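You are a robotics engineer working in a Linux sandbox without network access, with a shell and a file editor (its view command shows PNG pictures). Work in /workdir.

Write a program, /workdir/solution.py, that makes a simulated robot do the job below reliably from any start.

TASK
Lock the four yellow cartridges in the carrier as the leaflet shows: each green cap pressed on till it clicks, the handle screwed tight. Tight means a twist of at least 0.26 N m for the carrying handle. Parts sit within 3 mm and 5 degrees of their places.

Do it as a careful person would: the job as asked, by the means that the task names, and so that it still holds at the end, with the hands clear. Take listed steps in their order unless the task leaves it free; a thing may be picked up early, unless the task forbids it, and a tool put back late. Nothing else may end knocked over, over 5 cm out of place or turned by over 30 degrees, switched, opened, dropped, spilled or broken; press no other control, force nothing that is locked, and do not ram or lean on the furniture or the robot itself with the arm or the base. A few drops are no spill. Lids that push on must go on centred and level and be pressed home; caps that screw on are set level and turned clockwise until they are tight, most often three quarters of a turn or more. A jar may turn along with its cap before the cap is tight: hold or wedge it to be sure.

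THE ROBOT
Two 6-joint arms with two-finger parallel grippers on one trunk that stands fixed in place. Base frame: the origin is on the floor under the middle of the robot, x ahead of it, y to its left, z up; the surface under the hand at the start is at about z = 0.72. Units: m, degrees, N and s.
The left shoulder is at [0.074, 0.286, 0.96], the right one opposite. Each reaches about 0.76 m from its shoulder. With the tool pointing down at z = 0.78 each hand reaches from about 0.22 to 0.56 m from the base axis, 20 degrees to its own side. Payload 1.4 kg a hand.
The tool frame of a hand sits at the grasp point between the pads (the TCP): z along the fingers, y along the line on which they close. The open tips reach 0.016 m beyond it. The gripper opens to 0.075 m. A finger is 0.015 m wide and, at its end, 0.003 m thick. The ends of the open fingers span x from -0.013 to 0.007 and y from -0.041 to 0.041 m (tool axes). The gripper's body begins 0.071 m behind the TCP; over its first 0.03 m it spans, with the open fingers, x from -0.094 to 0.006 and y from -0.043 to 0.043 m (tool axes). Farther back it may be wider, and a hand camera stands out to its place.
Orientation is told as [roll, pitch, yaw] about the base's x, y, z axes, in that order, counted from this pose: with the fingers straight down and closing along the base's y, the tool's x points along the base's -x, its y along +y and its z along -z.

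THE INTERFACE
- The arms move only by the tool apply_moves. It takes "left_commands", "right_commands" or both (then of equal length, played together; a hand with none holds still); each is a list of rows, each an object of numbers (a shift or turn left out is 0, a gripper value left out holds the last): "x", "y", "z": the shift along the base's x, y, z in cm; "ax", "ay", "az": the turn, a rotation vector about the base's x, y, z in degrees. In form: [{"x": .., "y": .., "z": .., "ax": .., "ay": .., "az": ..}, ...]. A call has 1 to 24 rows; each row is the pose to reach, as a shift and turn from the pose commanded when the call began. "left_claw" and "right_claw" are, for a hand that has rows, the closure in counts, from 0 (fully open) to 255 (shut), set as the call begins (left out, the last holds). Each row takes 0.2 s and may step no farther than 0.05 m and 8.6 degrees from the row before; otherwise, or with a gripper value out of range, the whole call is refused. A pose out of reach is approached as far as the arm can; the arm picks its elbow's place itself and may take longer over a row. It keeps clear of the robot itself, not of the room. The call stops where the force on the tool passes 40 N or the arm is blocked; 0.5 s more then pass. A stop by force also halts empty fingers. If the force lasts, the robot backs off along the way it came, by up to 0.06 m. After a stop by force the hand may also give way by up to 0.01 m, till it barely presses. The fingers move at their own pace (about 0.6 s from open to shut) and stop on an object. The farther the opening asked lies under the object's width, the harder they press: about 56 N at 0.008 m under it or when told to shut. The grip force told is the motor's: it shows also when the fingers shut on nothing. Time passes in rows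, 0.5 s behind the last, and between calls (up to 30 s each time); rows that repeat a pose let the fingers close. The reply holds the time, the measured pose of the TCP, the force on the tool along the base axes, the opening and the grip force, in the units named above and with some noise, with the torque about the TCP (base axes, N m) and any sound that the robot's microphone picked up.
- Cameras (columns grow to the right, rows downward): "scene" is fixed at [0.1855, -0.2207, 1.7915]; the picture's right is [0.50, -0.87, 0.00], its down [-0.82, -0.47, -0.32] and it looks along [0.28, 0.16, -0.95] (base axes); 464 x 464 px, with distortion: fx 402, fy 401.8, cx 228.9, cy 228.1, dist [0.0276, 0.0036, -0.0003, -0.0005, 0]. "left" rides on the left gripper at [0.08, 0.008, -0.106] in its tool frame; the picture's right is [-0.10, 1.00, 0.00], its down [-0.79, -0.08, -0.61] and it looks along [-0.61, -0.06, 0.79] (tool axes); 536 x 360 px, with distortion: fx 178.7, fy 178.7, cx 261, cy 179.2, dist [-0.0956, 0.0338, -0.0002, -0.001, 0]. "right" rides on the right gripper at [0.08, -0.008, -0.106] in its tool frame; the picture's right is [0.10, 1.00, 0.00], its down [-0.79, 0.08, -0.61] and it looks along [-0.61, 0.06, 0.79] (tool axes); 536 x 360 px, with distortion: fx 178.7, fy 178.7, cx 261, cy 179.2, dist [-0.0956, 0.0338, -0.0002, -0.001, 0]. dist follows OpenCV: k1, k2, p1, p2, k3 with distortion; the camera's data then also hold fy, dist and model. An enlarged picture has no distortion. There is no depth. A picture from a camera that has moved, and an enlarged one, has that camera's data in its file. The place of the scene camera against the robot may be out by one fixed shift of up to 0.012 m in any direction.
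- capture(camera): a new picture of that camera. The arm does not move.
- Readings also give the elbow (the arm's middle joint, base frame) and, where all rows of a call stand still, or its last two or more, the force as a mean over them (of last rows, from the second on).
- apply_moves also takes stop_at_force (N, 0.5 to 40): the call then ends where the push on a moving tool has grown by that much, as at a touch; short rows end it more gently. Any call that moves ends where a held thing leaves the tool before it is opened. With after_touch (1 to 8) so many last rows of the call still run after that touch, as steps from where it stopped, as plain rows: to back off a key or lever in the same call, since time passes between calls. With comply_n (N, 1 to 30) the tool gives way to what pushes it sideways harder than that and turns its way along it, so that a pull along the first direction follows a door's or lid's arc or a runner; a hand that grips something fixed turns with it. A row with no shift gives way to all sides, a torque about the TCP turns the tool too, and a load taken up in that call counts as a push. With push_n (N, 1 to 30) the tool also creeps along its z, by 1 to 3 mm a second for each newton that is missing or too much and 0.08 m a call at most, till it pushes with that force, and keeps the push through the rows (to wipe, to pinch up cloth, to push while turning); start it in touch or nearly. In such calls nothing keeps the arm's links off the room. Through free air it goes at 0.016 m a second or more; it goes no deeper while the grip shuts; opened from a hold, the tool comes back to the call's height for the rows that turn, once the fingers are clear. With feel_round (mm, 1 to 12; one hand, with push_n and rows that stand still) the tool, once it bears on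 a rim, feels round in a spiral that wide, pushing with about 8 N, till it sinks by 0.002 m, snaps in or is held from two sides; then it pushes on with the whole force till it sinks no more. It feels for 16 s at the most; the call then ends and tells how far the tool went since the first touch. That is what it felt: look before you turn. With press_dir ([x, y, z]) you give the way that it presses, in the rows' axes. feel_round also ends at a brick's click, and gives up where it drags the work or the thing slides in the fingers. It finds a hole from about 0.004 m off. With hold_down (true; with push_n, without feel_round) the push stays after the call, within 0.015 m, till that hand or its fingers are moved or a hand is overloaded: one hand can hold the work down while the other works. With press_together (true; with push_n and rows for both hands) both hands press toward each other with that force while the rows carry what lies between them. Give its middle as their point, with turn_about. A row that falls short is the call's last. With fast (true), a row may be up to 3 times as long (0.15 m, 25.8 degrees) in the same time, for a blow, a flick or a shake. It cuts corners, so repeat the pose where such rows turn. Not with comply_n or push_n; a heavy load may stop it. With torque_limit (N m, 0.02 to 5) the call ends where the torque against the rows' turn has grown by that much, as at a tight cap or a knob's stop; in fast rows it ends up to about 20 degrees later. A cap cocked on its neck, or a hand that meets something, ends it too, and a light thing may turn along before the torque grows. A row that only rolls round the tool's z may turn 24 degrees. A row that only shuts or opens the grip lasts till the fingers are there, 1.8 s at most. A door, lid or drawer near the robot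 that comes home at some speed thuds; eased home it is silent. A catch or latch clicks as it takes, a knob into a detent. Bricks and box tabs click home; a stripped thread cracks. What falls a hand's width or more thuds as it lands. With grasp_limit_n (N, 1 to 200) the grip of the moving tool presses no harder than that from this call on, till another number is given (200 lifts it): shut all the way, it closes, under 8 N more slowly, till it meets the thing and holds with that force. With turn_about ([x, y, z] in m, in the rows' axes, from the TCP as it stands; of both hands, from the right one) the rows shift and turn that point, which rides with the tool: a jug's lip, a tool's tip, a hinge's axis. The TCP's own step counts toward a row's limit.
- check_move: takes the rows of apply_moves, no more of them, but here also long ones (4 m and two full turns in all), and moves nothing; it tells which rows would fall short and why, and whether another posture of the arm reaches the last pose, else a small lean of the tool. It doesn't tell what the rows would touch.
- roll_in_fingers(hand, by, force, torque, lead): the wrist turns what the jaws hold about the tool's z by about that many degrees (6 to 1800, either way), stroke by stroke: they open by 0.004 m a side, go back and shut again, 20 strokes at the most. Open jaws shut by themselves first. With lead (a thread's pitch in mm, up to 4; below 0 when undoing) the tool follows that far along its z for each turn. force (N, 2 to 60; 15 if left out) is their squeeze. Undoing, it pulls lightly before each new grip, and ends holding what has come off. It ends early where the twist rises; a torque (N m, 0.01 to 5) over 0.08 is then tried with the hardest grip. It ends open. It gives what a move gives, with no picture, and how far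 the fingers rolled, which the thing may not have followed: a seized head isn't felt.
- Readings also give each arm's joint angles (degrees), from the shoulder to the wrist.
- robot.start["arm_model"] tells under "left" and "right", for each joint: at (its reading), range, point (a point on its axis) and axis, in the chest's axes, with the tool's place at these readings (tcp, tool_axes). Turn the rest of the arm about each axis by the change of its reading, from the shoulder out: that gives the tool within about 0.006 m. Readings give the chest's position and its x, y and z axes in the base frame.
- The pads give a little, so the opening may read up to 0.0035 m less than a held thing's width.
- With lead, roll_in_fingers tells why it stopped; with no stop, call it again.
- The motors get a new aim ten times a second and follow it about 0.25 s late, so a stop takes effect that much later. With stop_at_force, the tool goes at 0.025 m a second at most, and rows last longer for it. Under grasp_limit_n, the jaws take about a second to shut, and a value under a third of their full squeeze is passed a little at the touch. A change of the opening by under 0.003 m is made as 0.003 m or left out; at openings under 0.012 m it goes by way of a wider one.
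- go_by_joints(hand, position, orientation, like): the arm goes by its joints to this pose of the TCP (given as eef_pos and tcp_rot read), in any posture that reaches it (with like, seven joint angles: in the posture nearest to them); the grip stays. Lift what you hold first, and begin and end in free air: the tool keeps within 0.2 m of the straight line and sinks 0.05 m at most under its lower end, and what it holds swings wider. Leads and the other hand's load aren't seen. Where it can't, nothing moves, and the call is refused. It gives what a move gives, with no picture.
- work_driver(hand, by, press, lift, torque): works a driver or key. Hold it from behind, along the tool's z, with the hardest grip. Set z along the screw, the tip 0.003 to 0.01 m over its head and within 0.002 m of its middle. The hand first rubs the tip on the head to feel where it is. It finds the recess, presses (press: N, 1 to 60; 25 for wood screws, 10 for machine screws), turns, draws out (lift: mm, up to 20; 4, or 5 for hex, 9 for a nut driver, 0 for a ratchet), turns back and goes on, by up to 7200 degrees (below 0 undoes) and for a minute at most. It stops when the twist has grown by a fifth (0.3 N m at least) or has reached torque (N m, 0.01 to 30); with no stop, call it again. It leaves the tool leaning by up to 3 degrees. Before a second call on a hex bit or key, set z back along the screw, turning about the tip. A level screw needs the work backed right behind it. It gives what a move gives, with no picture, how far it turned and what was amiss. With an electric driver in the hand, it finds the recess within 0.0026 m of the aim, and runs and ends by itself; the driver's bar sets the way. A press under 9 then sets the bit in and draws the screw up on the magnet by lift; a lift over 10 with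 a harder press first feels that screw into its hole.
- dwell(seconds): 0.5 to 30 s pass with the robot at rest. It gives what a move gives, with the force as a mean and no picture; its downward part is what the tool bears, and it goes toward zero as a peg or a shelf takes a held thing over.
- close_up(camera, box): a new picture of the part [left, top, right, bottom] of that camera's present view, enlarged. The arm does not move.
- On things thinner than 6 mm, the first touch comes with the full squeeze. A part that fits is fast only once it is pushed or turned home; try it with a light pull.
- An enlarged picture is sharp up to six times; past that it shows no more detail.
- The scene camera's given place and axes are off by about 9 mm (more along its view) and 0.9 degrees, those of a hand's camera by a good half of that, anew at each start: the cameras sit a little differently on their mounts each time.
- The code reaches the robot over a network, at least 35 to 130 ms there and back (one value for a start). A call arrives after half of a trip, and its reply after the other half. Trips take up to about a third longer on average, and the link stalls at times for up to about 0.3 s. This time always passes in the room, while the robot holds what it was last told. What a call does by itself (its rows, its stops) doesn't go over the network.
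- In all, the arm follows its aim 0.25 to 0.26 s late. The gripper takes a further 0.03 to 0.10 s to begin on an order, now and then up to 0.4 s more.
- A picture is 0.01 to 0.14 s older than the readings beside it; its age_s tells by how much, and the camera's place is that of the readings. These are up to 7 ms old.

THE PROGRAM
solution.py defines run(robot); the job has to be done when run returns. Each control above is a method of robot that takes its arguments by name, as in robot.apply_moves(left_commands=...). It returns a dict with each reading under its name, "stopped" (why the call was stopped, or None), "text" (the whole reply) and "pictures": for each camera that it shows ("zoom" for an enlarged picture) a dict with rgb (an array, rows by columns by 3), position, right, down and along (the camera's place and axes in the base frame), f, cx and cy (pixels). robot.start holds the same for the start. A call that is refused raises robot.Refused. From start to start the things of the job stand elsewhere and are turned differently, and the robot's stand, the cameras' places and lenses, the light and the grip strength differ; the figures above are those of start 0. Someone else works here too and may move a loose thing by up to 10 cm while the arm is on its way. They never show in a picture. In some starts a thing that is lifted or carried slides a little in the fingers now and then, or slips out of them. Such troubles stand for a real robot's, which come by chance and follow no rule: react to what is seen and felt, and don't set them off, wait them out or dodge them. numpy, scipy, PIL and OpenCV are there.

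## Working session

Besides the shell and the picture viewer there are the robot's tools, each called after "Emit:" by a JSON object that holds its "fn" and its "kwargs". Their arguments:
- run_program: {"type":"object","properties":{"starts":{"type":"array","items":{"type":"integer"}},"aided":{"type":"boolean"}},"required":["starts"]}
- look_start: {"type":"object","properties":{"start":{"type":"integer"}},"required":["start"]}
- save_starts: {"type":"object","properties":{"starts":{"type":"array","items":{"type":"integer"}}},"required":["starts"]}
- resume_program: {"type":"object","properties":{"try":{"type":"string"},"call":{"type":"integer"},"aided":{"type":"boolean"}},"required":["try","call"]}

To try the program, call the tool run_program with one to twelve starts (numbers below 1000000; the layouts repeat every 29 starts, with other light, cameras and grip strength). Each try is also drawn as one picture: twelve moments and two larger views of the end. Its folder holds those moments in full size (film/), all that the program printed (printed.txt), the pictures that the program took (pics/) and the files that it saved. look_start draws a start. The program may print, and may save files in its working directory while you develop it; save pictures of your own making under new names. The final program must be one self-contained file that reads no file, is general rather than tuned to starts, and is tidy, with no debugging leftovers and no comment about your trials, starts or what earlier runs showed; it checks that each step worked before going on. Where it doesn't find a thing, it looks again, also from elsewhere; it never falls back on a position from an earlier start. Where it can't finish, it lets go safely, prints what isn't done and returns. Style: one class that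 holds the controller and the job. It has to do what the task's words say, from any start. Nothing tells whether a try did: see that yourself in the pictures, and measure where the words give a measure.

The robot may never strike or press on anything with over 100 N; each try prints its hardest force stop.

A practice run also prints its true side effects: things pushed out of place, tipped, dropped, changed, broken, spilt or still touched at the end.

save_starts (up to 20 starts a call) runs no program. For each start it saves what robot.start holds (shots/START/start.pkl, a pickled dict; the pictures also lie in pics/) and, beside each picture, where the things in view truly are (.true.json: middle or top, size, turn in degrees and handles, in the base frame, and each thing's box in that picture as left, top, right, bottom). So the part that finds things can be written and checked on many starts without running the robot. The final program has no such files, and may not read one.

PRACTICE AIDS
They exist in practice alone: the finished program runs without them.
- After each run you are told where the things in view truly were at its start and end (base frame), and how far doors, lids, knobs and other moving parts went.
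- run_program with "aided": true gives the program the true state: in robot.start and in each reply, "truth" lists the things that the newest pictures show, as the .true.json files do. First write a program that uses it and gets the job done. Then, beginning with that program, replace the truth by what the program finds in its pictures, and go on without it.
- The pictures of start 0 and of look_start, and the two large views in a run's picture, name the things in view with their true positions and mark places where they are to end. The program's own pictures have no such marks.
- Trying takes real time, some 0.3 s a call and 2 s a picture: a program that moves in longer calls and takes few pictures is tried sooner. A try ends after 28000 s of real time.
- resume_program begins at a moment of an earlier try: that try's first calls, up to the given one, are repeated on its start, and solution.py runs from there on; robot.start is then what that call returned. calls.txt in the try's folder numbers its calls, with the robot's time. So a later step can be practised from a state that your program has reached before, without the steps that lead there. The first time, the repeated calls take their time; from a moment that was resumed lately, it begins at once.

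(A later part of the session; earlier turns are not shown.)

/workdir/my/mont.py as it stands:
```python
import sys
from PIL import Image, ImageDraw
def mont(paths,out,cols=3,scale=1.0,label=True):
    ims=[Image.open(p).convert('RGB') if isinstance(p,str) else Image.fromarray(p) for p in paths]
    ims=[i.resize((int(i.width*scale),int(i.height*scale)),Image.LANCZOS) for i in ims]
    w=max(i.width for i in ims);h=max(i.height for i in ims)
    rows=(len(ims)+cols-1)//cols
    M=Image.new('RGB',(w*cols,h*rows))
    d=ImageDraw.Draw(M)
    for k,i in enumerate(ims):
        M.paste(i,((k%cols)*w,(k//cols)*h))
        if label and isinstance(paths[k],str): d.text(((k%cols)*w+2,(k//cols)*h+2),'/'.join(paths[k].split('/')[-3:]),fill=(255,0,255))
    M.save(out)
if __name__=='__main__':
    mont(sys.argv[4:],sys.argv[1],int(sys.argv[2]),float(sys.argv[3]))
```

```bash
cd /workdir/my; cat src/80_job*; cat dev.py
```

```text
    # ------------------------------------------------------------ finding everything

    def survey(self):
        """Look over the table from above, find the parts and note what stands around them."""
        for arm in self.arms:
            self.balance_white(self.picture(arm))
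            self.send(arm, self.true_joints(arm) + np.outer([0.3, 0.6, 1], [0, -5, -3, -6, 0, 0]) * DEG)
        self.furniture.append(block(600, 50, 0, 2000, at=shift(0.4, -0.52)))
        views = []
        for arm in self.arms:
            for joints in OUTLOOKS:
                views += self.view_from(arm, joints * [arm.side, 1, 1, 1, arm.side, arm.side])
        if not self.find_carrier(views):
            for view in self.further_views(np.array([0.43, 0])):
                views.append(view)
                if self.find_carrier([view]):
                    break
            else:
                raise RuntimeError("the carrier can't be seen")
        self.board = self.carrier.pose @ shift(*BOARD_MIDDLE)
        self.find_all(views)
        self.refit(views)
        self.board = self.carrier.pose @ shift(*BOARD_MIDDLE)
        self.furnish()

    def look_closely(self, thing):
        """Look at a loose thing from several sides, until it is plain how it rests."""
        thing.told = True
        for view in islice(self.further_views(self.middle(thing)[:2]), 5):
            self.absorb(view, self.things)
            self.examine(thing, [view, *self.enlarge(view.arm, [thing])])
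            if thing in self.lost or thing.votes > 0.7:
                break

    def furnish(self, daring=0):
        """Note what stands around the board. With daring, margins and the ample room for the leaflet are cut down."""
        self.furniture = [Record(half=box.half, corner=box.corner, at=self.board @ box.at) for box in SURROUNDINGS]
        self.furniture[-1].at = shift(0.012 * daring, -0.022 * daring) @ self.furniture[-1].at
        self.daring = daring

    def view_from(self, arm, joints):
        """A list with the view from these joint angles; empty if the arm can't get there."""
        return [self.picture(arm)] if self.park(self.other(arm)) and self.travel(arm, joints) else []

    def further_views(self, centre):
        """Views of a spot on the table from several sides, then of other spots, the nearest first."""
        spots = np.array(list(product((0.28, 0.48, 0.66), (-0.38, -0.13, 0.13, 0.38))))
        ways = pointing(*np.array(list(product(range(-120, 121, 20), range(0, 61, 15)))).T * DEG)
        used = np.zeros((1, 3))
        for spot in [centre] * 3 + list(spots[np.argsort(norm(spots - centre, axis=1))]):
            tools = shift(*spot, BOARD_TOP) @ ways @ shift(-0.02, 0, -np.array([[0.24], [0.3], [0.38]]))
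            tools = tools[tools[..., 2, 3] > 0.95]
            merits = []
            for arm in self.arms:
                joints = self.solve(arm, tools)
                fine = (self.room(arm, joints) > 0) & (self.clearance(arm, joints, self.obstacles(), other=PARKED) > 0.02)
                new = np.minimum(cdist(tools[:, :3, 3], used).min(1), 0.15)
                merits.append(np.where(fine & (arm.held is None), 2 * new - norm(tools[:, :3, 3] - [*spot, BOARD_TOP], axis=1), -np.inf))
            side, best = np.unravel_index(np.argmax(merits), np.shape(merits))
            if np.isfinite(merits[side][best]):
                used = np.vstack([used, tools[best, :3, 3]])
                yield from self.view_from(self.arms[side], self.solve(self.arms[side], tools[best]))

    def follow_carrier(self):
        """Seek the carrier, with what rides on it, round the place where it was."""
        start = self.carrier.pose
        for view in self.further_views(start[:2, 3]):
            self.review(view)
            for angle, aside in product((0, 30, -30), 0.05 * ASIDES):
                pose = shift(*aside) @ start @ turn(Z, angle * DEG)
                self.reconsider(self.carrier, [view], (0, 0, 12), (20, 20, 0), start=pose)
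            self.note("search", view)
            if self.matched(self.carrier) > 0.65:
                return
        raise RuntimeError("the carrier can't be seen")

    def search(self):
        """Look from more and more places until no part is lost."""
        zones = [box.at[:2, 3] for thing in self.lost for box in thing.zone]
        views = []
        for view in self.further_views(zones[0] if zones else self.board[:2, 3]):
            self.review(view)
            views.append(view)
            self.find_all(views[-3:])
            self.note("search", view)
            if not self.lost:
                break
        for thing in self.lost:
            thing.zone = []

    # ------------------------------------------------------------ the steps of the leaflet

    def of_kind(self, kind):
        return [thing for thing in self.things if thing.kind is kind]

    def loose(self, kind):
        return [thing for thing in self.of_kind(kind) if thing.seat is None]

    def free_seats(self, kind):
        return [seat for seat in kind.seats if all(thing.seat is not seat for thing in self.of_kind(kind))]

    def grasp_cost(self, thing):
        return (self.efforts(thing, self.resting(thing.kind, self.pose(thing))) + thing.kind.costs).min()

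    def clear_the_way(self):
        """Move small parts away from the carrier that the hands can get at now, but hardly once it is full."""
        for thing in self.loose(CAP) + self.loose(HANDLE):
            if thing in self.things and norm((self.pose(thing) - self.carrier.pose)[:2, 3]) < 0.25:
                self.furnish(daring=2)
                now, things = self.grasp_cost(thing), self.things
                self.things = [other for other in things if other.kind is CAP or other is thing]
                self.furniture += [block(81, 81, 0, 30, 35, self.carrier.pose), block(75, 75, 0, 200, 20, self.carrier.pose)]
                later, self.things = self.grasp_cost(thing), things
                self.furnish()
                if later > max(3.5, now + 0.5):
                    plan = self.best_plan([thing], [self.seating(thing.kind, thing.kind.seats[-1])], direct=False)
                    if plan:
                        self.take(plan)
                        self.set_aside(plan.arm, plan.goal)

    def set_aside(self, arm, *wanted):
        if not any(self.put_down(arm, stop) for stop in [*wanted, *self.stops(arm.held), arm.origin]):
            raise RuntimeError(f"no place to set the {arm.held.kind.name} down")

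    def best_plan(self, things, goals, direct=True):
        """The best first leg for bringing one of the things to one of the goals, more daring only if need be."""
        for daring in range(4):
            self.furnish(daring)
            plans = [self.plan(thing, goals) for thing in things if direct]
            if all(plan.cost > 7 for plan in plans):
                plans += [self.plan(thing, goals, self.stops(thing), direct) for thing in things]
            plan = min(plans, key=lambda plan: plan.cost)
            if plan.cost < (np.inf if daring == 3 else 22):
                return plan
        self.furnish()
        return None

    def choose(self, kind, goals):
        """A plan for one of the loose parts of a kind."""
        for thing in self.loose(CARTRIDGE):
            if lies(thing.pose) and not thing.told:
                self.look_closely(thing)
        for _ in range(2):
            plan = self.loose(kind) and self.best_plan(self.loose(kind), goals)
            if plan:
                return plan
            for thing in self.loose(kind):
                self.look_closely(thing)
        for thing in self.loose(kind):
            self.lose(thing)
        raise RuntimeError(f"no {kind.name} can be seen and grasped")

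    def fetch(self, kind, seats):
        """Bring a loose part over one of the seats, grasping it anew on the way if need be."""
        for _ in range(4):
            if self.lost:
                self.search()
            plan = self.choose(kind, [self.seating(kind, seat) for seat in seats])
            self.take(plan)
            if plan.goal.seat is None:
                self.set_aside(plan.arm, plan.goal)
                continue
            if self.gone(self.carrier, plan.arm.view):
                self.follow_carrier()
            self.doubt(self.carrier, (0, 0, 0.5), (1, 1, 0))
            for seat in sorted(seats, key=lambda seat: seat is not plan.goal.seat):
                spin = self.carry(plan.arm, self.seating(kind, seat))
                if spin is not None and self.matched(self.carrier) < 0.35:
                    self.follow_carrier()
                    spin = self.carry(plan.arm, self.seating(kind, seat))
                if spin is not None:
                    return plan.arm, seat, spin
            self.set_aside(plan.arm)
        raise RuntimeError(f"the {kind.name} can't be brought to its seat")

    def fit(self, kind, seats):
        """Put one more part of a kind into one of the seats, and see that it sits there."""
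        arm, seat, spin = self.fetch(kind, seats)
        thing, grasp, self.clicked, self.screwed = arm.held, inv(arm.held.pose), False, 0
        self.sink(arm, seat @ spin)
        views = self.push_home(arm, seat @ spin)
        if kind is CARTRIDGE and (thing.pose - seat)[2, 3] > 5 * MM:
            self.grip(arm, thing, grasp, arm.width)
            views = self.push_home(arm, seat @ spin)
        if not self.sees(thing) and self.painted(thing, views[0])[0] < 0.6:
            self.lose(thing)
            raise RuntimeError(f"the {kind.name} didn't stay in its seat")
        self.believe(thing, self.carrier, seat @ turn(Z, heading(thing.pose)), (0.3, 0.3, 1), (0.7, 0.7, 0.4))
        thing.seat = seat
        self.note("seated", thing)

    def push_home(self, arm, seat):
        """Bring the held thing, which has entered its seat, all the way down and let go of it. Gives views of it."""
        thing, pose = arm.held, self.carrier.pose @ seat
        if thing.kind is not CAP:
            self.descend(arm, pose)
        if thing.kind is CARTRIDGE or thing.kind is YOKE and self.height(arm, pose) > 3 * MM:
            down = 0
            for force in (10, 16, 22, 28, 34):
                self.press(arm, pose, force)
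                down += self.height(arm, pose) < 5.5 * MM
                if down == 2:
                    break
        self.doubt(self.carrier, (0, 0, 1), (2, 2, 0))
        self.believe(thing, self.carrier, seat, (0.5, 0.5, 3), (0.7, 0.7, 1))
        views = self.let_go(arm)
        self.reconsider(thing, views, (2, 2, 3), (1, 1, 6))
        return views

    def round_handle(self, handle, headings, tilt):
        """Poses of the tool at the handle's bar, with the fingers tilted toward these headings."""
        return shift(*(self.pose(handle) @ BAR)[:3, 3]) @ pointing(headings, tilt) @ shift(z=-7 * MM)

    def choose_sweep(self, handle):
        """The arm, tilt and last heading that best allow quarter turns of the handle, and a bit more."""
        headings, sweeps = np.arange(-150, 151, 5) * DEG, []
        for arm, tilt in product(self.arms, np.array([40, 50, 60, 70]) * DEG):
            costs = self.effort(arm, self.round_handle(handle, headings, tilt), handle, FULL_OPENING)
            sweeps += [(costs[i:i + 24].mean() + 0.1 * tilt, arm, tilt, headings[i + 5]) for i in range(len(costs) - 23)]
        cost, *sweep = min(sweeps, key=lambda sweep: sweep[0])
        if cost == np.inf:
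            raise RuntimeError("no arm can turn the handle")
        return sweep

    def swing(self, arm, handle, tilt, end, pace, **options):
        """Swing the hand round the stud to a heading. Gives the reason if it is stopped."""
        start = bearing(self.tool(arm))
        headings = np.linspace(start, end, int(abs(end - start) / pace) + 2)[1:]
        return self.send(arm, self.solve(arm, self.round_handle(handle, headings, tilt)), **options)

    def tighten(self, arm, handle, tilt):
        """The last twist, made while pressing down so that the carrier doesn't turn along. True if it is tight."""
        axis = (inv(self.tool(arm)) @ self.pose(handle))[:3, 3]
        self.bear(arm, -1, axis)
        give = norm((self.command(arm, arm.joints) - arm.reading)[:3, 3])
        self.bear(arm, -min(10, 0.065 / give), axis)  # with more give the robot would stop as if blocked
        tight = False
        if not self.swing(arm, handle, tilt, bearing(self.tool(arm)), DEG, touching=True, step=0.008):
            stopped = self.swing(arm, handle, tilt, bearing(self.tool(arm)) - 22 * DEG, DEG,
                                 touching=True, torque_limit=TIGHT_TORQUE)
            tight = "torque" in (stopped or "") or self.reply[arm.name + "_wrist_torque"][2] > TIGHT_TORQUE
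            self.note("tighten", arm, handle, stopped)
        self.bear(arm, 0)
        self.swing(arm, handle, tilt, bearing(self.tool(arm)), DEG, touching=True, step=0.02)
        return tight

    def screw_tight(self, handle):
        """Screw the handle down by quarter turns, holding its bar by the ends and by the sides in turn."""
        arm, tilt, end = self.choose_sweep(handle)
        jams = 0
        for stroke in range(30):
            start = end + 5 * DEG + (heading(self.pose(handle)) - end - 5 * DEG) % (90 * DEG)
            if stroke == 0:
                self.approach(arm, handle, inv(self.pose(handle)) @ self.round_handle(handle, start, tilt), FULL_OPENING)
            else:
                self.swing(arm, handle, tilt, start, 7.5 * DEG)
                self.doubt(self.carrier, (0, 0, 1), (1, 1, 0))
                self.look(arm)
                goal = self.round_handle(handle, start, tilt)
                self.settle(arm, goal, goal[:3, 2], MM)
            self.fingers(arm, 0)
            start, gripped = bearing(self.tool(arm)), 14 * MM < arm.opening < 62 * MM
            stopped = gripped and self.swing(arm, handle, tilt, end, 5 * DEG, touching=True, torque_limit=SNUG_TORQUE)
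            if stopped and self.screwed > 0.7 * THREAD_LENGTH:
                self.tight = self.tighten(arm, handle, tilt)
            self.note("stroke", arm, handle, stopped)
            now = bearing(self.tool(arm))
            self.screwed = min(THREAD_LENGTH, self.screwed + THREAD_PITCH * (start - now) / (360 * DEG))
            bar = now + round((heading(self.pose(handle)) - start) / (90 * DEG)) * 90 * DEG - heading(self.carrier.pose)
            self.believe(handle, self.carrier, handle.seat @ shift(z=-self.screwed) @ turn(Z, bar), (0.2, 0.2, 3), (0.2, 0.2, 1))
            jams += bool(stopped)
            if self.tight or jams > 3 or not gripped:
                break
            self.fingers(arm, FULL_OPENING)
        self.draw_back(arm, handle, FULL_OPENING)
        self.look(arm, handle)
        if not gripped:
            self.lose(handle)
        if not self.tight:
            raise RuntimeError("the handle doesn't get tight")

    # ------------------------------------------------------------ the whole job

    def work(self):
        """Do whatever the leaflet still asks for, in its order."""
        if self.board is None:
            self.survey()
        for kind in LEAFLET:
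            while self.free_seats(kind):
                if self.lost:
                    self.search()
                seats = self.free_seats(kind)
                if kind is CARTRIDGE:
                    self.clear_the_way()
                    seats = [seat for seat in seats if seat[0, 3] == seats[0][0, 3]]  # the far pockets first
                self.fit(kind, seats)
        self.screw_tight(*self.of_kind(HANDLE))

    def recover(self):
        """After a setback, get the hands free and look again."""
        for arm in self.arms:
            if arm.held:
                self.hold_up(arm)
                self.glide(arm, shift(z=arm.held.kind.hover) @ self.tool(arm), 0.008, touching=True)
                self.inspect(arm)
                self.set_aside(arm)
            elif self.board is not None and np.abs(arm.joints - PARKED).max() > 4 * DEG:
                self.bear(arm, 0)
                self.look(arm)

    def undone(self):
        missing = [f"{len(self.free_seats(kind))} x {kind.name} not fitted" for kind in LEAFLET if self.free_seats(kind)]
        return missing + ([] if self.tight else ["handle not tight"])

    def attempt(self, *steps):
        try:
            for step in steps:
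                step()
        except (RuntimeError, self.robot.Refused) as setback:
            print("Setback:", setback)
            self.note("setback")
            return False
        return True

    def finish(self):
        """Get the hands clear. A thing that is still held is set down on what lies below it."""
        for arm in self.arms:
            if arm.held:
                pose = self.pose(arm.held)
                self.descend(arm, shift(z=TABLE_TOP - apply(pose, arm.held.kind.skin)[:, 2].min()) @ pose)
                self.lose(arm.held)
                self.let_go(arm)
            self.park(arm)

    def run(self):
        if not (self.attempt(self.work) or any(self.attempt(self.recover, self.work) for _ in range(MOST_SETBACKS))):
            self.attempt(self.recover)
        self.attempt(self.finish)
        print("Not done: " + ", ".join(self.undone()) if self.undone() else "Done: all parts fitted, handle tight.")


def run(robot):
    CarrierJob(robot).run()
from job import *
import job,pickle,time,os,sys
from mont import mont
np.set_printoptions(precision=1,suppress=True,linewidth=200)
NAMES={'carrier base':CARRIER,'yellow gas cartridge':CARTRIDGE,'yoke plate':YOKE,'green stem cap':CAP,'carrying handle':HANDLE}
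KINDS={k.name:k for k in NAMES.values()}
CEN={'carrier':108,'cartridge':95.5,'yoke plate':13,'cap':9,'handle':24.5}
SKIP=('left_','right_','chest','text','pictures','time','truth','head pan')
def log(*a):
    with open('log.txt','a') as f: print(*a,file=f)
class Spy:
    quiet=False
    def __init__(s,r): s.r=r;s.start=r.start;s.Refused=r.Refused;s.calls=0;s.log=[];s.shots=[];s.truth=r.start.get('truth')
    def __getattr__(s,n):
        f=getattr(s.r,n)
        def g(**k):
            s.calls+=1;o=f(**k);s.log.append((n,k,{a:b for a,b in o.items() if a not in('pictures','text')}))
            if o.get('pictures'): s.shots.append(o['pictures'])
            if o.get('truth'): s.truth=o['truth']
            x={a:b for a,b in o.items() if not a.startswith(SKIP) and b is not None and a!='taken' and 'joints allow' not in a and 'an f, cx' not in a}
            x={a:b for a,b in x.items() if not a.startswith(('stopped in','stops so'))}
            if s.quiet: x.pop('stopped',0)
            if x and n!='check_move': log(f'   !! #{s.calls}',x)
            return o
        return g
def overlay(J,v,scale=1,things=None):
    im=cv2.resize(np.clip(v.image,0,255).astype(np.uint8),None,fx=scale,fy=scale,interpolation=cv2.INTER_CUBIC)
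    for s in J.sightings(v,J.things if things is None else things):
        for u in s.edges.pixels: cv2.circle(im,tuple(np.round((u*scale+(scale-1)/2)*16).astype(int)),12,(255,0,255),-1,cv2.LINE_AA,4)
    return im
class Dev(CarrierJob):
    most=8;pics=True;loud=True;keep=None
    def __init__(s,robot): super().__init__(Spy(robot))
    def err(s,t):
        """estimate minus truth, relative to the carrier, mm"""
        T=s.robot.truth or [];c=apply(s.pose(t),np.array([0,0,CEN[t.kind.name]/1000]))[0]
        b=[o for o in T if o['name']=='carrier base']
        if b and not hasattr(s,'b0'): s.b0=np.array(b[0]['centre'])
        if b: s.b0=np.array(b[0]['centre'])
        o=[o for o in T if NAMES.get(o['name']) is t.kind]
        if not o or not hasattr(s,'b0'): return '?'
        c=c-apply(s.pose(s.carrier),np.array([0,0,.108]))[0]+s.b0
        o=min(o,key=lambda o:norm(c-o['centre']))
        return f"err{(c-o['centre'])*1000} true{(o['centre']-s.b0)*1000+[0,0,108-CEN[t.kind.name]]} tilt {lean(s.pose(t))/DEG:.1f}/{o['tilt']} yaw {o['yaw']}"
    def state(s,arm,tag='',goal=None):
        r=s.reply;n=arm.name;e='' if goal is None else f"miss{(s.tool(arm)-goal)[:3,3]*1000}"
        print(f"  #{s.robot.calls} t{r['time']:.0f} {tag} {e} F{np.array(r.get(n+'_mean force',r[n+'_ft_force']))} T{np.round(r[n+'_wrist_torque'],2).tolist()} w{arm.opening*1000:.1f} g{r[n+'_grasp_force']}")
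    def true_of(s,t):
        c=apply(s.pose(t),np.array([0,0,CEN[t.kind.name]/1000]))[0]
        o=[o for o in s.robot.truth or [] if NAMES.get(o['name']) is t.kind]
        return min(o,key=lambda o:norm(c-o['centre'])) if o else None
    def note(s,w,*a):
        n=f"#{s.robot.calls} t{s.reply['time']:.0f}" if hasattr(s,'reply') else ''
        if w=='look':
            arm,things,views=a
            if s.pics:
                for i,v in enumerate(views): cv2.imwrite(f'o{s.robot.calls-len(views)+i+1:04d}.jpg',overlay(s,v)[...,::-1])
            log(f'  {n} look',*[f"{t.kind.name} m{-1 if t.match is None else t.match:.2f} p{s.painted(t,views[0])[0]:.2f} {s.err(t)}"+(f" hand{t.pose[:3,3]*1000}" if t is arm.held else '') for t in things],*[f'BAD {t.kind.name} {t.match:.2f}/{t.shown:.0f}/p{s.painted(t,views[0])[0]:.2f}' for t in s.things if t.match is not None and t.match<0.45 and t not in things and t.on is None])
        elif w in('sink','sunk','press'):
            d=inv(frame(a[1][:3,3]))@s.pose(a[0].held);r=s.reply;m=a[0].name
            log(f"   {n} {w} at{d[:3,3]*1000} lean{d[:2,2]/DEG} F{np.array(r[m+'_ft_force'])}")
        elif w=='at grasp': log(f"  {n} at grasp miss{(s.tool(a[0])-a[2])[:3,3]*1000}")
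        elif w=='plan':
            p=a[0];log(f"{n} PLAN {p.thing.kind.name} at{s.middle(p.thing)*1000} {p.arm.name} cost {p.cost:.1f} w{p.width*1000:.0f} tilt {180-lean(p.grasp)/DEG:.0f} -> {'seat' if p.goal.seat is not None else 'stop'}{p.goal.pose[:3,3]*1000} lean {lean(p.goal.pose)/DEG:.0f}")
        elif w=='seated': log(f"{n} SEATED {a[0].kind.name} {s.err(a[0])}");s.save(f'at{s.robot.calls:04d}')
        elif w in('stroke','tighten'):
            r=s.reply;m=a[0].name;log(f"  {n} {w} w{a[0].opening*1000:.1f} T{r[m+'_wrist_torque'][2]} F{r[m+'_ft_force']} {(a[2] or '')[:60]} {s.err(a[1])} car {[o['yaw'] for o in s.robot.truth or [] if 'base' in o['name']]}")
        elif w=='reconsider':
            if s.matched(a[0])>max(a[1]+.17,.5): log(f"  {n} RECONSIDERED {a[0].kind.name} {a[1]:.2f}->{s.matched(a[0]):.2f} {s.err(a[0])}")
        elif w=='ringed':
            if a[0].any(): log(f"     ringed seen {a[0].mean():.2f} px/mm {a[2]:.1f} q",np.round(np.quantile(a[1][a[0]>0],[.1,.25,.5,.75,.9]),3).tolist())
        elif w=='ends':
            v=a[1];pickle.dump((inv(s.camera(v)[0])@a[0].pose,v.image.astype(np.float16),v.focal,v.centre,v.distortion,s.uncovered(v,[]).astype(np.uint8),a[0].pose,s.true_of(a[0])),open(f'ends{s.robot.calls:04d}.pkl','wb'))
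            cv2.imwrite(f'o{s.robot.calls:04d}.jpg',overlay(s,a[1])[...,::-1]);log(f"  {n} ENDS votes {a[2]:.2f} axis{a[0].pose[:2,2]} {s.err(a[0])}")
        elif w=='peck': log(f"  {n} PECK aim{a[0]*1000} touched{a[1]*1000} h{a[2]*1000:.1f}")
        elif w=='rivals':
            if len(a[1])>1: log(f"  {n} rivals {a[0].kind.name}",[f'm{t.match:.2f} f{t.fill:.0f} ax{p[:2,2].round(1)}' for p,t in zip(a[1],a[2])])
        elif w=='gone': log(f"{n} GONE {a[0].kind.name} {a[0].match:.2f}/{a[0].shown:.0f} {s.err(a[0])}")
        elif w=='search':
            log(f"{n} SEARCH lost {[t.kind.name for t in s.lost]}");cv2.imwrite(f'o{s.robot.calls:04d}.jpg',overlay(s,a[0])[...,::-1])
        elif w=='setback': 
            log(f"{n} SETBACK",sys.exc_info()[1]);s.nset=getattr(s,'nset',0)+1
            if s.nset>s.most: raise SystemError('too many setbacks')
    def look(s,arm,*things):
        import io
        f=io.BytesIO();vs=[a.view for a in s.arms];idx=[(s.things+s.lost).index(t) for t in things]
        for a in s.arms: a.view=None
        s.dump(f)
        for a,v in zip(s.arms,vs): a.view=v
        s.robot.shots=[];views=super().look(arm,*things)
        if s.keep_looks:
            sh=[{k:{**p,'rgb':cv2.imencode('.png',p['rgb'])[1]} for k,p in x.items()} for x in s.robot.shots]
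            pickle.dump((f.getvalue(),arm.name,idx,sh,s.robot.truth),open(f'look{s.robot.calls:04d}.pkl','wb'))
        return views
    keep_looks=True
    def survey(s):
        super().survey();log('SURVEY',[t.kind.name for t in s.lost]);s.save(f'at{s.robot.calls:04d}')
    def save(s,name):
        s.dump(open(name+'.pkl','wb'));pickle.dump(s.robot.log,open('log.pkl','wb'));log('saved',name,'cpu',round(time.process_time()))
    def dump(s,f):
        s.at=s.robot.calls;d={k:v for k,v in s.__dict__.items() if k not in('robot','reply')}
        d['arms']=s.arms
        class P(pickle.Pickler):
            def persistent_id(_,o): return next((n for n,k in KINDS.items() if k is o),None) or next(((n,i) for n,k in KINDS.items() for i,x in enumerate(getattr(k,'seats',())) if x is o),None)
        P(f).dump(d);f.flush()
    def restore_from(s,path):
        class U(pickle.Unpickler):
            def persistent_load(_,n): return KINDS[n] if isinstance(n,str) else KINDS[n[0]].seats[n[1]]
        s.__dict__.update(U(open(path,'rb') if isinstance(path,str) else path).load());s.robot.calls=s.at
        for a in s.arms:
            for k,v in dict(lag=0,origin=None).items(): a.__dict__.setdefault(k,v)
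        s.__dict__.setdefault('failed',[]);s.__dict__.setdefault('daring',0)
        s.__dict__.setdefault('random',np.random.default_rng(0));return s
def offline(path):
    J=Dev.__new__(Dev);J.robot=Record(truth=None,calls=0);return J.restore_from(path)
```

```bash
cd /workdir/my; cat relook.py sub.py sl.sh build.py run_all.py run_hook.py mo.py; sed -n 1,45p ../runs/040_start31/log.txt | cut -c1-220
```

```text
"""replay saved looks offline"""
from dev import *
import dev,io,glob
def relook(path,quiet=True):
    st,armname,idx,shots,truth=pickle.load(open(path,'rb'))
    shots=[{k:{**p,'rgb':cv2.imdecode(p['rgb'],1)} for k,p in x.items()} for x in shots]
    J=offline(io.BytesIO(st));J.keep_looks=False;J.pics=False;J.reply={'time':0}
    for t in J.things+J.lost:
        for k,v in dict(told=False,votes=0).items(): t.__dict__.setdefault(k,v)
    def close_up(**k):
        if len(shots)<2: raise KeyError
        return {'pictures':shots[1]}
    J.robot=Record(truth=truth,calls=J.at,capture=lambda **k:{'pictures':shots[0]},close_up=close_up)
    arm=J.arms[armname=='right'];things=[(J.things+J.lost)[i] for i in idx]
    return J,arm,things
def looks(pat): return sorted(glob.glob(f'/workdir/runs/{pat}/look*.pkl'))
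if __name__=='__main__':
    dev.log=lambda *a:print(*a)
    for n in sys.argv[2:]:
        J,arm,things=relook(f'/workdir/runs/{sys.argv[1]}/look{int(n):04d}.pkl');J.look(arm,*things)
def sub(p,a,b):
    p='/workdir/my/src/'+p if p[0].isdigit() else p
    s=open(p).read();assert s.count(a)==1,(p,a,s.count(a));open(p,'w').write(s.replace(a,b))
def cut(p,a,b,new):
    p='/workdir/my/src/'+p if p[0].isdigit() else p
    s=open(p).read();assert s.count(a)==1,(p,a,s.count(a));i=s.index(a);j=s.index(b,i+1) if b else len(s);open(p,'w').write(s[:i]+new+s[j:])
#!/bin/bash
# short log
grep -E "SETBACK|!!|PLAN|PECK|ENDS|GONE|SEARCH|RECONS|tighten|rivals|SURVEY|press" /workdir/runs/$1/log.txt | grep -v "'heard': 'snap'" | sed -e 's/; the commanded pose is now the measured one//' | cut -c1-${2:-170}
import glob,sys
parts=sorted(glob.glob('/workdir/my/src/[0-9]*.py'))
src=''.join(open(p).read() for p in parts)
open('/workdir/my/job.py','w').write(src)
if 'final' in sys.argv: open('/workdir/solution.py','w').write(src)
print(len(src.splitlines()),'lines')
import sys; sys.path.insert(0,'/workdir/my')
from dev import *
def run(robot):
    J=Dev(robot)
    try: J.run()
    finally: J.save('end')
import sys; sys.path.insert(0,'/workdir/my')
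from dev import *
class Hook(Dev):
    def note(s,w,*a):
        super().note(w,*a)
        if w=='seated':
            s.nseat=getattr(s,'nseat',0)+1
            for name,n,mv in(('start38',4,(0.02,0.07,35)),('start39',5,(-0.03,-0.06,-20))):
                if os.getcwd().endswith(name) and s.nseat==n:
                    for arm in s.arms: s.park(arm)
                    s.carrier.pose=shift(*mv[:2])@s.carrier.pose@turn(Z,mv[2]*DEG);log('HOOK SETBACK displaced')
def run(robot):
    J=Hook(robot)
    try: J.run()
    finally: J.save('end')
"""mo.py RUN cols scale n n n -> a.png"""
import cv2,numpy as np,glob,sys,os
if os.path.exists('/workdir/my/a.png'): os.remove('/workdir/my/a.png')
d=glob.glob(f'/workdir/runs/{sys.argv[1]}*')[0];c=int(sys.argv[2]);k=float(sys.argv[3]);names=[int(n) for n in sys.argv[4:]]
have=[int(f[-8:-4]) for f in glob.glob(d+'/o[0-9]*.jpg')];names=[min(have,key=lambda h:abs(h-n)) for n in names]
ims=[cv2.resize(cv2.imread(f'{d}/o{n:04d}.jpg'),(int(536*k),int(360*k)),interpolation=cv2.INTER_CUBIC) for n in names]
for im,n in zip(ims,names): cv2.putText(im,str(n),(5,20),0,0.7,(0,255,255),2)
while len(ims)%c: ims.append(0*ims[0])
cv2.imwrite('/workdir/my/a.png',np.vstack([np.hstack(ims[i:i+c]) for i in range(0,len(ims),c)]))
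  #26 t42 rivals handle ['m0.36 f758 ax[-0.5  0.8]', 'm0.47 f1039 ax[ 0.8 -0.5]', 'm0.53 f717 ax[-0.6 -0.7]']
SURVEY []
saved at0026 cpu 10
#26 t42 PLAN cartridge at[343.3  61.9 815.9] right cost 0.1 w65 tilt 20 -> seat[436.6 -49.4 741.9] lean 0
  #29 t59 look cartridge m0.93 p0.96 err[-0.4  0.1  0.8] true[-53.  151.   -0.5] tilt 0.1/0 yaw 49.0
  #34 t62 look cartridge m0.95 p0.96 err[-0.1 -0.1  0.8] true[-53.  151.   -0.5] tilt 0.0/0 yaw 49.0
  #35 t64 at grasp miss[-1.4 -0.1  1.7]
  #39 t68 look cartridge m0.26 p0.61 err[ 4.3  6.8 38.3] true[-55.  148.    2.5] tilt 0.8/2 yaw 52.0 hand[ 46.   -0.  132.1]
  #39 t68 RECONSIDERED cartridge 0.26->0.57 err[ 0.2  0.6 38.7] true[-55.  148.    2.5] tilt 1.9/2 yaw 52.0
  #42 t70 look cartridge m0.49 p0.64 err[ 1.3 -0.6 37.8] true[46.  60.  30.5] tilt 1.5/1 yaw 38.0 hand[ 55.9  -1.2 127.4]
   #48 t81 sink at[-0.4 13.2 59.3] lean[3.5 1.2] F[ 1.4  5.4 13. ]
   #49 t83 sunk at[-3.9 10.9 60. ] lean[4.6 1.7] F[-5.8 -0.8 12.3]
   #50 t85 sink at[-7.3  6.8 59.7] lean[5.1 1.8] F[-7.1 -0.7  8.5]
   #51 t87 sunk at[-8.6  6.3 60.6] lean[5.7 1.9] F[-4.5 -0.4 12. ]
   #52 t90 sink at[-2.5 10.6 59.3] lean[4.5 1.1] F[ 1.5  2.9 10.9]
   #53 t92 sunk at[-3.9  9.9 59.7] lean[5.1 1.3] F[-3.9 -0.8 12.5]
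   #54 t94 sink at[-4.6  5.5 59.3] lean[4.9 1.6] F[0.1 1.5 9.1]
   #55 t97 sunk at[-4.8  5.5 60.1] lean[5.2 1.7] F[-2.7 -0.5 13.3]
   #56 t99 sink at[-7.7  7.9 59.5] lean[5.  1.6] F[ 2.3  4.6 13.1]
   #57 t101 sunk at[-9.7  6.8 60. ] lean[5.8 1.8] F[-2.8  0.8 14. ]
  #57 t101 PECK aim[0. 0.] touched[-9.7  6.8] h60.0
  #60 t103 look cartridge m0.14 p0.52 err[-3.3 -4.8 36.2] true[44.  52.  30.5] tilt 5.7/5 yaw 35.0 hand[ 55.8  -1.1 127.4]
   #67 t120 sink at[59.7 37.3 53.3] lean[-5.6 -2.2] F[ 2.8  4.7 12.2]
   #68 t125 sunk at[59.8 36.9 52.9] lean[-4.8 -1.7] F[-4.9 -1.1 10.7]
   #70 t132 sink at[50.7 29.7 52.8] lean[-4.1 -1.2] F[-6.8 -2.1  7.8]
   #71 t137 sunk at[62.  37.5 52.2] lean[-5.2 -1.9] F[ 6.3  5.5 15.7]
   #73 t144 sink at[52.9 32.6 52.5] lean[-4.5 -1.4] F[-3.2  0.5  9.8]
   #74 t149 sunk at[60.1 37.5 51.8] lean[-5.  -1.8] F[-4.7 -3.1 11.1]
   #76 t156 sink at[54.2 29.4 51.6] lean[-4.6 -1.2] F[-6.5 -3.6  6.9]
   #77 t161 sunk at[64.9 36.6 50.8] lean[-5.4 -1.7] F[ 2.2  3.6 12.2]
   #79 t168 sink at[56.2 35.6 50.5] lean[-5.1 -1.7] F[-1.   1.7  8.8]
   #80 t173 sunk at[66.  42.  49.9] lean[-5.7 -2.4] F[ 8.3  8.3 13.5]
  #80 t173 PECK aim[0. 0.] touched[69.9 39.3] h49.9
  #83 t176 look cartridge m0.13 p0.89 err[23.2 12.6 27. ] true[93.  69.  27.5] tilt 9.4/19 yaw 33.0 hand[ 55.9  -1.  127.5]
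  #83 t176 RECONSIDERED cartridge 0.13->0.82 err[ 0.3 -0.4 -1.7] true[93.  69.  27.5] tilt 21.1/19 yaw 33.0
   #90 t188 sink at[ 9.4 -7.5 19.4] lean[2.2 4.7] F[1.3 0.7 6.2]
   #91 t191 sunk at[16.5 -2.4 16.6] lean[1.9 4.5] F[ 1.2  2.3 11.7]
   #92 t194 sink at[16.2  4.  23.1] lean[-2.4 -0.2] F[9.2 8.3 3. ]
   #93 t196 sink at[14.7  5.5 22.1] lean[-2.2 -0.6] F[3.1 3.8 1.2]
   #94 t199 sunk at[14.5  7.6 18.9] lean[-1.2 -0.5] F[2.7 3.5 8.2]
   #95 t203 sink at[15.5  6.1 20.5] lean[-2.1 -1. ] F[4.9 4.5 3.6]
   #96 t206 sunk at[16.1  8.2 18.1] lean[-1.5 -0.8] F[3.9 3.  9.3]
  #96 t206 PECK aim[0. 0.] touched[-9.8 -8.5] h15.5
  #100 t212 look cartridge m0.69 p0.67 err[-29.6  -7.1  -2. ] true[41.  10.  31.5] tilt 4.7/2 yaw 32.0 hand[132.6   2.6 109.4] BAD carrier 0.09/23/p0.45
   #106 t223 sink at[ 11.4 -11.9  19.7] lean[1.8 5.4] F[-0.6  1.  10. ]
```

```bash
cd /workdir/my; grep -n -A70 "PLAN handle" ../runs/040_start39/log.txt | cut -c1-200 | head -90
```

```text
193:#387 t537 PLAN handle at[ 467.9 -203.2  747.1] right cost 9.1 w58 tilt 80 -> seat[396.2 -78.7 946.1] lean 0
194-  #392 t547 look handle m0.94 p0.94 err[-1.3 -0.5 -0.9] true[  73.  -123.   -11.5] tilt 103.2/103 yaw 12.0
195-  #396 t550 look handle m0.69 p0.94 err[-1.2  1.1 -0.9] true[  73.  -123.   -11.5] tilt 103.2/103 yaw 12.0 BAD carrier 0.27/26/p0.87
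196-  #398 t553 at grasp miss[-0.8  0.2 -0.5]
197-  #402 t556 look handle m1.00 p0.93 err[-0.2  0.9 -1.4] true[  72.  -122.    22.5] tilt 103.4/103 yaw 11.0 hand[38.9 -0.  20.9]
198-   !! #403 {'stopped': 'stopped in row 6 (right hand): the held thing left the tool; the commanded pose is now the measured one'}
199-#403 t559 SETBACK the handle slipped out of the fingers
200-  #404 t559 rivals handle ['m0.31 f134 ax[0.8 0.5]', 'm0.33 f134 ax[ 0. -1.]', 'm0.21 f121 ax[-0.8  0.5]']
201-  #404 t559 rivals handle ['m0.29 f265 ax[0.5 0.8]', 'm0.19 f276 ax[-1.  0.]', 'm0.32 f303 ax[ 1.  -0.2]']
202-  #404 t559 rivals handle ['m0.31 f95 ax[ 0. -1.]', 'm0.26 f143 ax[0. 1.]', 'm0.36 f115 ax[0.9 0.3]']
203-  #404 t559 rivals handle ['m0.26 f101 ax[-0.5  0.8]', 'm0.33 f279 ax[ 1. -0.]', 'm0.29 f15 ax[-0.5 -0.8]']
204-  #404 t559 rivals handle ['m0.36 f83 ax[0. 1.]', 'm0.33 f46 ax[-0.3 -0.9]', 'm0.32 f-31 ax[0.9 0.3]']
205-  #404 t559 rivals handle ['m0.25 f-19 ax[-0.2  1. ]', 'm0.20 f-129 ax[-0.9 -0.3]', 'm0.16 f-138 ax[ 0.9 -0.3]']
206-  #404 t559 look
207-  #406 t562 rivals handle ['m0.25 f42 ax[ 1. -0.]', 'm0.53 f69 ax[-1.  0.]', 'm0.29 f-15 ax[-0.2  1. ]']
208-#406 t562 SEARCH lost []
209:#406 t562 PLAN handle at[ 487.1 -202.9  747.6] right cost 9.5 w32 tilt 90 -> stop[ 415.  -230.6  753.2] lean 103
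210-  #410 t570 look handle m0.11 p0.49 err[  0.8   3.  -11.4] true[  92.  -125.    -0.5] tilt 103.2/0 yaw 22.0
211-#410 t570 SETBACK the handle isn't where it was
212-  #411 t570 rivals handle ['m0.34 f213 ax[ 1. -0.]', 'm0.13 f22 ax[-1.  0.]']
213-  #411 t570 rivals handle ['m0.30 f443 ax[ 1. -0.]', 'm0.13 f403 ax[-0.9 -0.3]', 'm0.24 f279 ax[-0.2  1. ]']
214-  #411 t570 rivals handle ['m0.16 f29 ax[ 0.6 -0.7]', 'm0.06 f39 ax[0.3 0.9]', 'm0.10 f63 ax[-1.  -0.2]']
215-  #411 t570 rivals handle ['m0.15 f-158 ax[-1.  0.]', 'm0.11 f-160 ax[ 0.6 -0.7]', 'm0.13 f-190 ax[0.5 0.8]']
216-  #411 t570 rivals handle ['m0.17 f-222 ax[0. 1.]', 'm0.23 f-256 ax[-0.6 -0.7]', 'm0.35 f3 ax[ 1. -0.]']
217-  #411 t570 look
218-#415 t587 SETBACK no handle can be seen and grasped
219-  #416 t587 rivals handle ['m0.31 f104 ax[0.7 0.6]', 'm0.56 f132 ax[ 0.3 -0.9]', 'm0.29 f124 ax[-0.9  0.3]']
220-  #416 t587 look
221:#416 t587 PLAN handle at[ 486.1 -255.   747.6] right cost 3.0 w32 tilt 80 -> seat[394.3 -79.6 946.1] lean 0
222-  #420 t594 look handle m0.00 p0.00 err[ -0.4 -49.9 -11.4] true[  92.  -125.    -0.5] tilt 102.8/0 yaw 22.0
223-#420 t594 SETBACK the handle isn't where it was
224-  #421 t594 rivals handle ['m0.40 f327 ax[-0.5 -0.8]', 'm0.39 f380 ax[0.3 0.9]', 'm0.17 f206 ax[ 1.  -0.2]']
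225-  #421 t594 rivals handle ['m0.15 f487 ax[-0.5 -0.8]', 'm0.35 f422 ax[-0.3  0.9]', 'm0.19 f454 ax[ 1.  -0.2]']
226-  #421 t594 rivals handle ['m0.34 f229 ax[0. 1.]', 'm0.41 f453 ax[ 0.3 -0.9]', 'm0.07 f261 ax[-0.7 -0.6]']
227-  #421 t594 rivals handle ['m0.15 f72 ax[-1.  0.]', 'm0.18 f104 ax[ 0.8 -0.5]', 'm0.14 f40 ax[0.6 0.7]']
228-  #421 t594 rivals handle ['m0.34 f411 ax[ 0. -1.]', 'm0.20 f246 ax[-0.8  0.5]', 'm0.23 f83 ax[0.6 0.7]']
229-  #421 t594 rivals handle ['m0.19 f-68 ax[ 0.9 -0.3]', 'm0.11 f42 ax[-0.8 -0.5]', 'm0.36 f131 ax[0. 1.]']
230-  #421 t594 look
231-  #423 t599 rivals handle ['m0.39 f296 ax[-1.   0.2]', 'm0.41 f290 ax[ 0.3 -0.9]', 'm0.29 f248 ax[ 1. -0.]']
232-  #423 t599 rivals handle ['m0.30 f-3 ax[1.  0.2]', 'm0.21 f-11 ax[-0.7 -0.6]', 'm0.39 f289 ax[ 0.5 -0.8]']
233-  #423 t599 rivals handle ['m0.15 f-7 ax[0.5 0.8]', 'm0.29 f-5 ax[ 0.3 -0.9]', 'm0.39 f-12 ax[-1.  0.]']
234-  #423 t599 rivals handle ['m0.52 f-15 ax[-0.2 -1. ]', 'm0.50 f-22 ax[-0.6  0.7]', 'm0.13 f-18 ax[0.5 0.8]']
235-#423 t599 SEARCH lost []
236-#426 t611 SETBACK no handle can be seen and grasped
237-  #427 t611 look
238-#429 t613 SEARCH lost ['handle']
239-  #431 t616 rivals handle ['m0.35 f166 ax[0.8 0.5]', 'm0.18 f163 ax[-0.2 -1. ]', 'm0.38 f145 ax[-0.7  0.6]']
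240-  #431 t616 rivals handle ['m0.13 f73 ax[-0.8 -0.5]', 'm0.31 f79 ax[0.5 0.8]', 'm0.21 f65 ax[ 0.5 -0.8]']
241-  #431 t616 rivals handle ['m0.44 f170 ax[ 1. -0.]', 'm0.25 f184 ax[-0.9 -0.3]', 'm0.29 f123 ax[0.3 0.9]']
242-  #431 t616 rivals handle ['m0.33 f130 ax[0.9 0.3]', 'm0.31 f149 ax[-0.3 -0.9]', 'm0.26 f100 ax[-0.7  0.6]']
243-  #431 t616 rivals handle ['m0.24 f84 ax[ 0.7 -0.6]', 'm0.30 f108 ax[-0.8 -0.5]', 'm0.31 f108 ax[0.2 1. ]']
244-  #431 t616 rivals handle ['m0.30 f-116 ax[ 1.  -0.2]', 'm0.29 f-96 ax[-0.9 -0.3]', 'm0.33 f200 ax[ 0. -1.]']
245-  #431 t616 rivals handle ['m0.35 f166 ax[0.8 0.5]', 'm0.18 f163 ax[-0.2 -1. ]', 'm0.38 f145 ax[-0.7  0.6]']
246-  #431 t616 rivals handle ['m0.13 f73 ax[-0.8 -0.5]', 'm0.31 f79 ax[0.5 0.8]', 'm0.21 f65 ax[ 0.5 -0.8]']
247-  #431 t616 rivals handle ['m0.44 f170 ax[ 1. -0.]', 'm0.25 f184 ax[-0.9 -0.3]', 'm0.29 f123 ax[0.3 0.9]']
248-  #431 t616 rivals handle ['m0.33 f130 ax[0.9 0.3]', 'm0.31 f149 ax[-0.3 -0.9]', 'm0.26 f100 ax[-0.7  0.6]']
249-  #431 t616 rivals handle ['m0.24 f84 ax[ 0.7 -0.6]', 'm0.30 f108 ax[-0.8 -0.5]', 'm0.31 f108 ax[0.2 1. ]']
250-  #431 t616 rivals handle ['m0.30 f-116 ax[ 1.  -0.2]', 'm0.29 f-96 ax[-0.9 -0.3]', 'm0.33 f200 ax[ 0. -1.]']
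251-#431 t616 SEARCH lost ['handle']
252-  #433 t623 rivals handle ['m0.29 f-18 ax[-1.  0.]', 'm0.26 f-19 ax[0.6 0.7]', 'm0.14 f-19 ax[ 0.3 -0.9]']
253-  #433 t623 rivals handle ['m0.34 f168 ax[0.8 0.5]', 'm0.19 f165 ax[-0.2 -1. ]', 'm0.37 f145 ax[-0.7  0.6]']
254-  #433 t623 rivals handle ['m0.18 f71 ax[-0.8 -0.5]', 'm0.37 f114 ax[0.5 0.8]', 'm0.36 f56 ax[ 0.5 -0.8]']
255-  #433 t623 rivals handle ['m0.44 f172 ax[ 1. -0.]', 'm0.20 f179 ax[-0.9 -0.3]', 'm0.30 f127 ax[0.3 0.9]']
256-  #433 t623 rivals handle ['m0.27 f96 ax[0.9 0.3]', 'm0.30 f149 ax[-0.3 -0.9]', 'm0.24 f94 ax[-0.7  0.6]']
257-  #433 t623 rivals handle ['m0.26 f79 ax[ 0.7 -0.6]', 'm0.30 f96 ax[-0.8 -0.5]', 'm0.31 f102 ax[0.2 1. ]']
258-  #433 t623 rivals handle ['m0.37 f-42 ax[ 0.9 -0.3]', 'm0.31 f-120 ax[-0.3  0.9]', 'm0.28 f-78 ax[-0.9 -0.3]']
259-#433 t623 SEARCH lost ['handle']
260-  #435 t627 rivals handle ['m0.31 f91 ax[ 1. -0.]', 'm0.40 f123 ax[-0.6 -0.7]', 'm0.36 f135 ax[-0.9  0.3]']
261-  #435 t627 rivals handle ['m0.25 f61 ax[ 1. -0.]', 'm0.24 f60 ax[-1.  0.]', 'm0.23 f44 ax[-0.2  1. ]']
262-  #435 t627 rivals handle ['m0.25 f20 ax[-1.  0.]', 'm0.28 f59 ax[0.7 0.6]', 'm0.38 f62 ax[ 0.5 -0.8]']
263-  #435 t627 rivals handle ['m0.30 f106 ax[ 1. -0.]', 'm0.32 f98 ax[-0.3  0.9]', 'm0.23 f75 ax[-1.  0.]']
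264-  #435 t627 rivals handle ['m0.22 f-86 ax[-1.  0.]', 'm0.28 f-147 ax[ 0.5 -0.8]', 'm0.30 f-120 ax[0.2 1. ]']
265-  #435 t627 rivals handle ['m0.25 f215 ax[0.8 0.5]', 'm0.27 f142 ax[-0.8 -0.5]', 'm0.31 f98 ax[ 0.2 -1. ]']
266-  #435 t627 rivals handle ['m0.37 f224 ax[-0.9  0.3]', 'm0.38 f-119 ax[ 0.5 -0.8]', 'm0.35 f187 ax[0.9 0.3]']
267-  #435 t627 rivals handle ['m0.26 f95 ax[ 0.5 -0.8]', 'm0.33 f74 ax[-1.   0.2]', 'm0.35 f25 ax[0.6 0.7]']
268-  #435 t627 rivals handle ['m0.31 f-96 ax[0.5 0.8]', 'm0.25 f-123 ax[-0.8 -0.5]', 'm0.35 f-89 ax[-0.6  0.7]']
269-  #435 t627 rivals handle ['m0.29 f-158 ax[ 0.9 -0.3]', 'm0.36 f61 ax[-0.3  0.9]', 'm0.35 f-53 ax[ 0. -1.]']
270-  #435 t627 rivals handle ['m0.28 f-5 ax[-0.7 -0.6]', 'm0.34 f21 ax[0.6 0.7]', 'm0.30 f-11 ax[ 0.3 -0.9]']
271-#435 t627 SEARCH lost ['handle']
272-  #437 t634 rivals handle ['m0.31 f83 ax[ 1. -0.]', 'm0.30 f61 ax[-1.  0.]', 'm0.30 f51 ax[ 0.3 -0.9]']
273-  #437 t634 rivals handle ['m0.25 f55 ax[ 1. -0.]', 'm0.26 f67 ax[-1.  0.]', 'm0.21 f11 ax[ 0.2 -1. ]']
274-  #437 t634 rivals handle ['m0.24 f14 ax[-1.  0.]', 'm0.32 f32 ax[ 0.3 -0.9]', 'm0.28 f33 ax[ 1. -0.]']
275-  #437 t634 rivals handle ['m0.28 f105 ax[ 1. -0.]', 'm0.30 f97 ax[-0.3  0.9]', 'm0.28 f114 ax[-0.7 -0.6]']
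276-  #437 t634 rivals handle ['m0.27 f-78 ax[-1.  0.]', 'm0.31 f-105 ax[0.2 1. ]', 'm0.30 f-151 ax[ 0.5 -0.8]']
277-#437 t634 SEARCH lost ['handle']
278-  #439 t640 rivals handle ['m0.00 f1028 ax[-0.8 -0.5]', 'm0.00 f949 ax[ 0.7 -0.6]', 'm0.00 f922 ax[-0.3  0.9]']
279-  #439 t640 rivals handle ['m0.00 f1093 ax[-0.8 -0.5]', 'm0.00 f1067 ax[0.3 0.9]', 'm0.00 f1045 ax[ 0.7 -0.6]']
280-  #439 t640 rivals handle ['m0.00 f1064 ax[0.3 0.9]', 'm0.00 f1074 ax[-1.  -0.2]', 'm0.00 f1026 ax[ 0.3 -0.9]']
281-  #439 t640 rivals handle ['m0.00 f480 ax[-0.3 -0.9]', 'm0.00 f421 ax[-0.3  0.9]', 'm0.00 f461 ax[ 1. -0.]']
282-  #439 t640 rivals handle ['m0.00 f464 ax[ 1. -0.]', 'm0.00 f517 ax[-0.3 -0.9]', 'm0.00 f463 ax[-0.3  0.9]']
```

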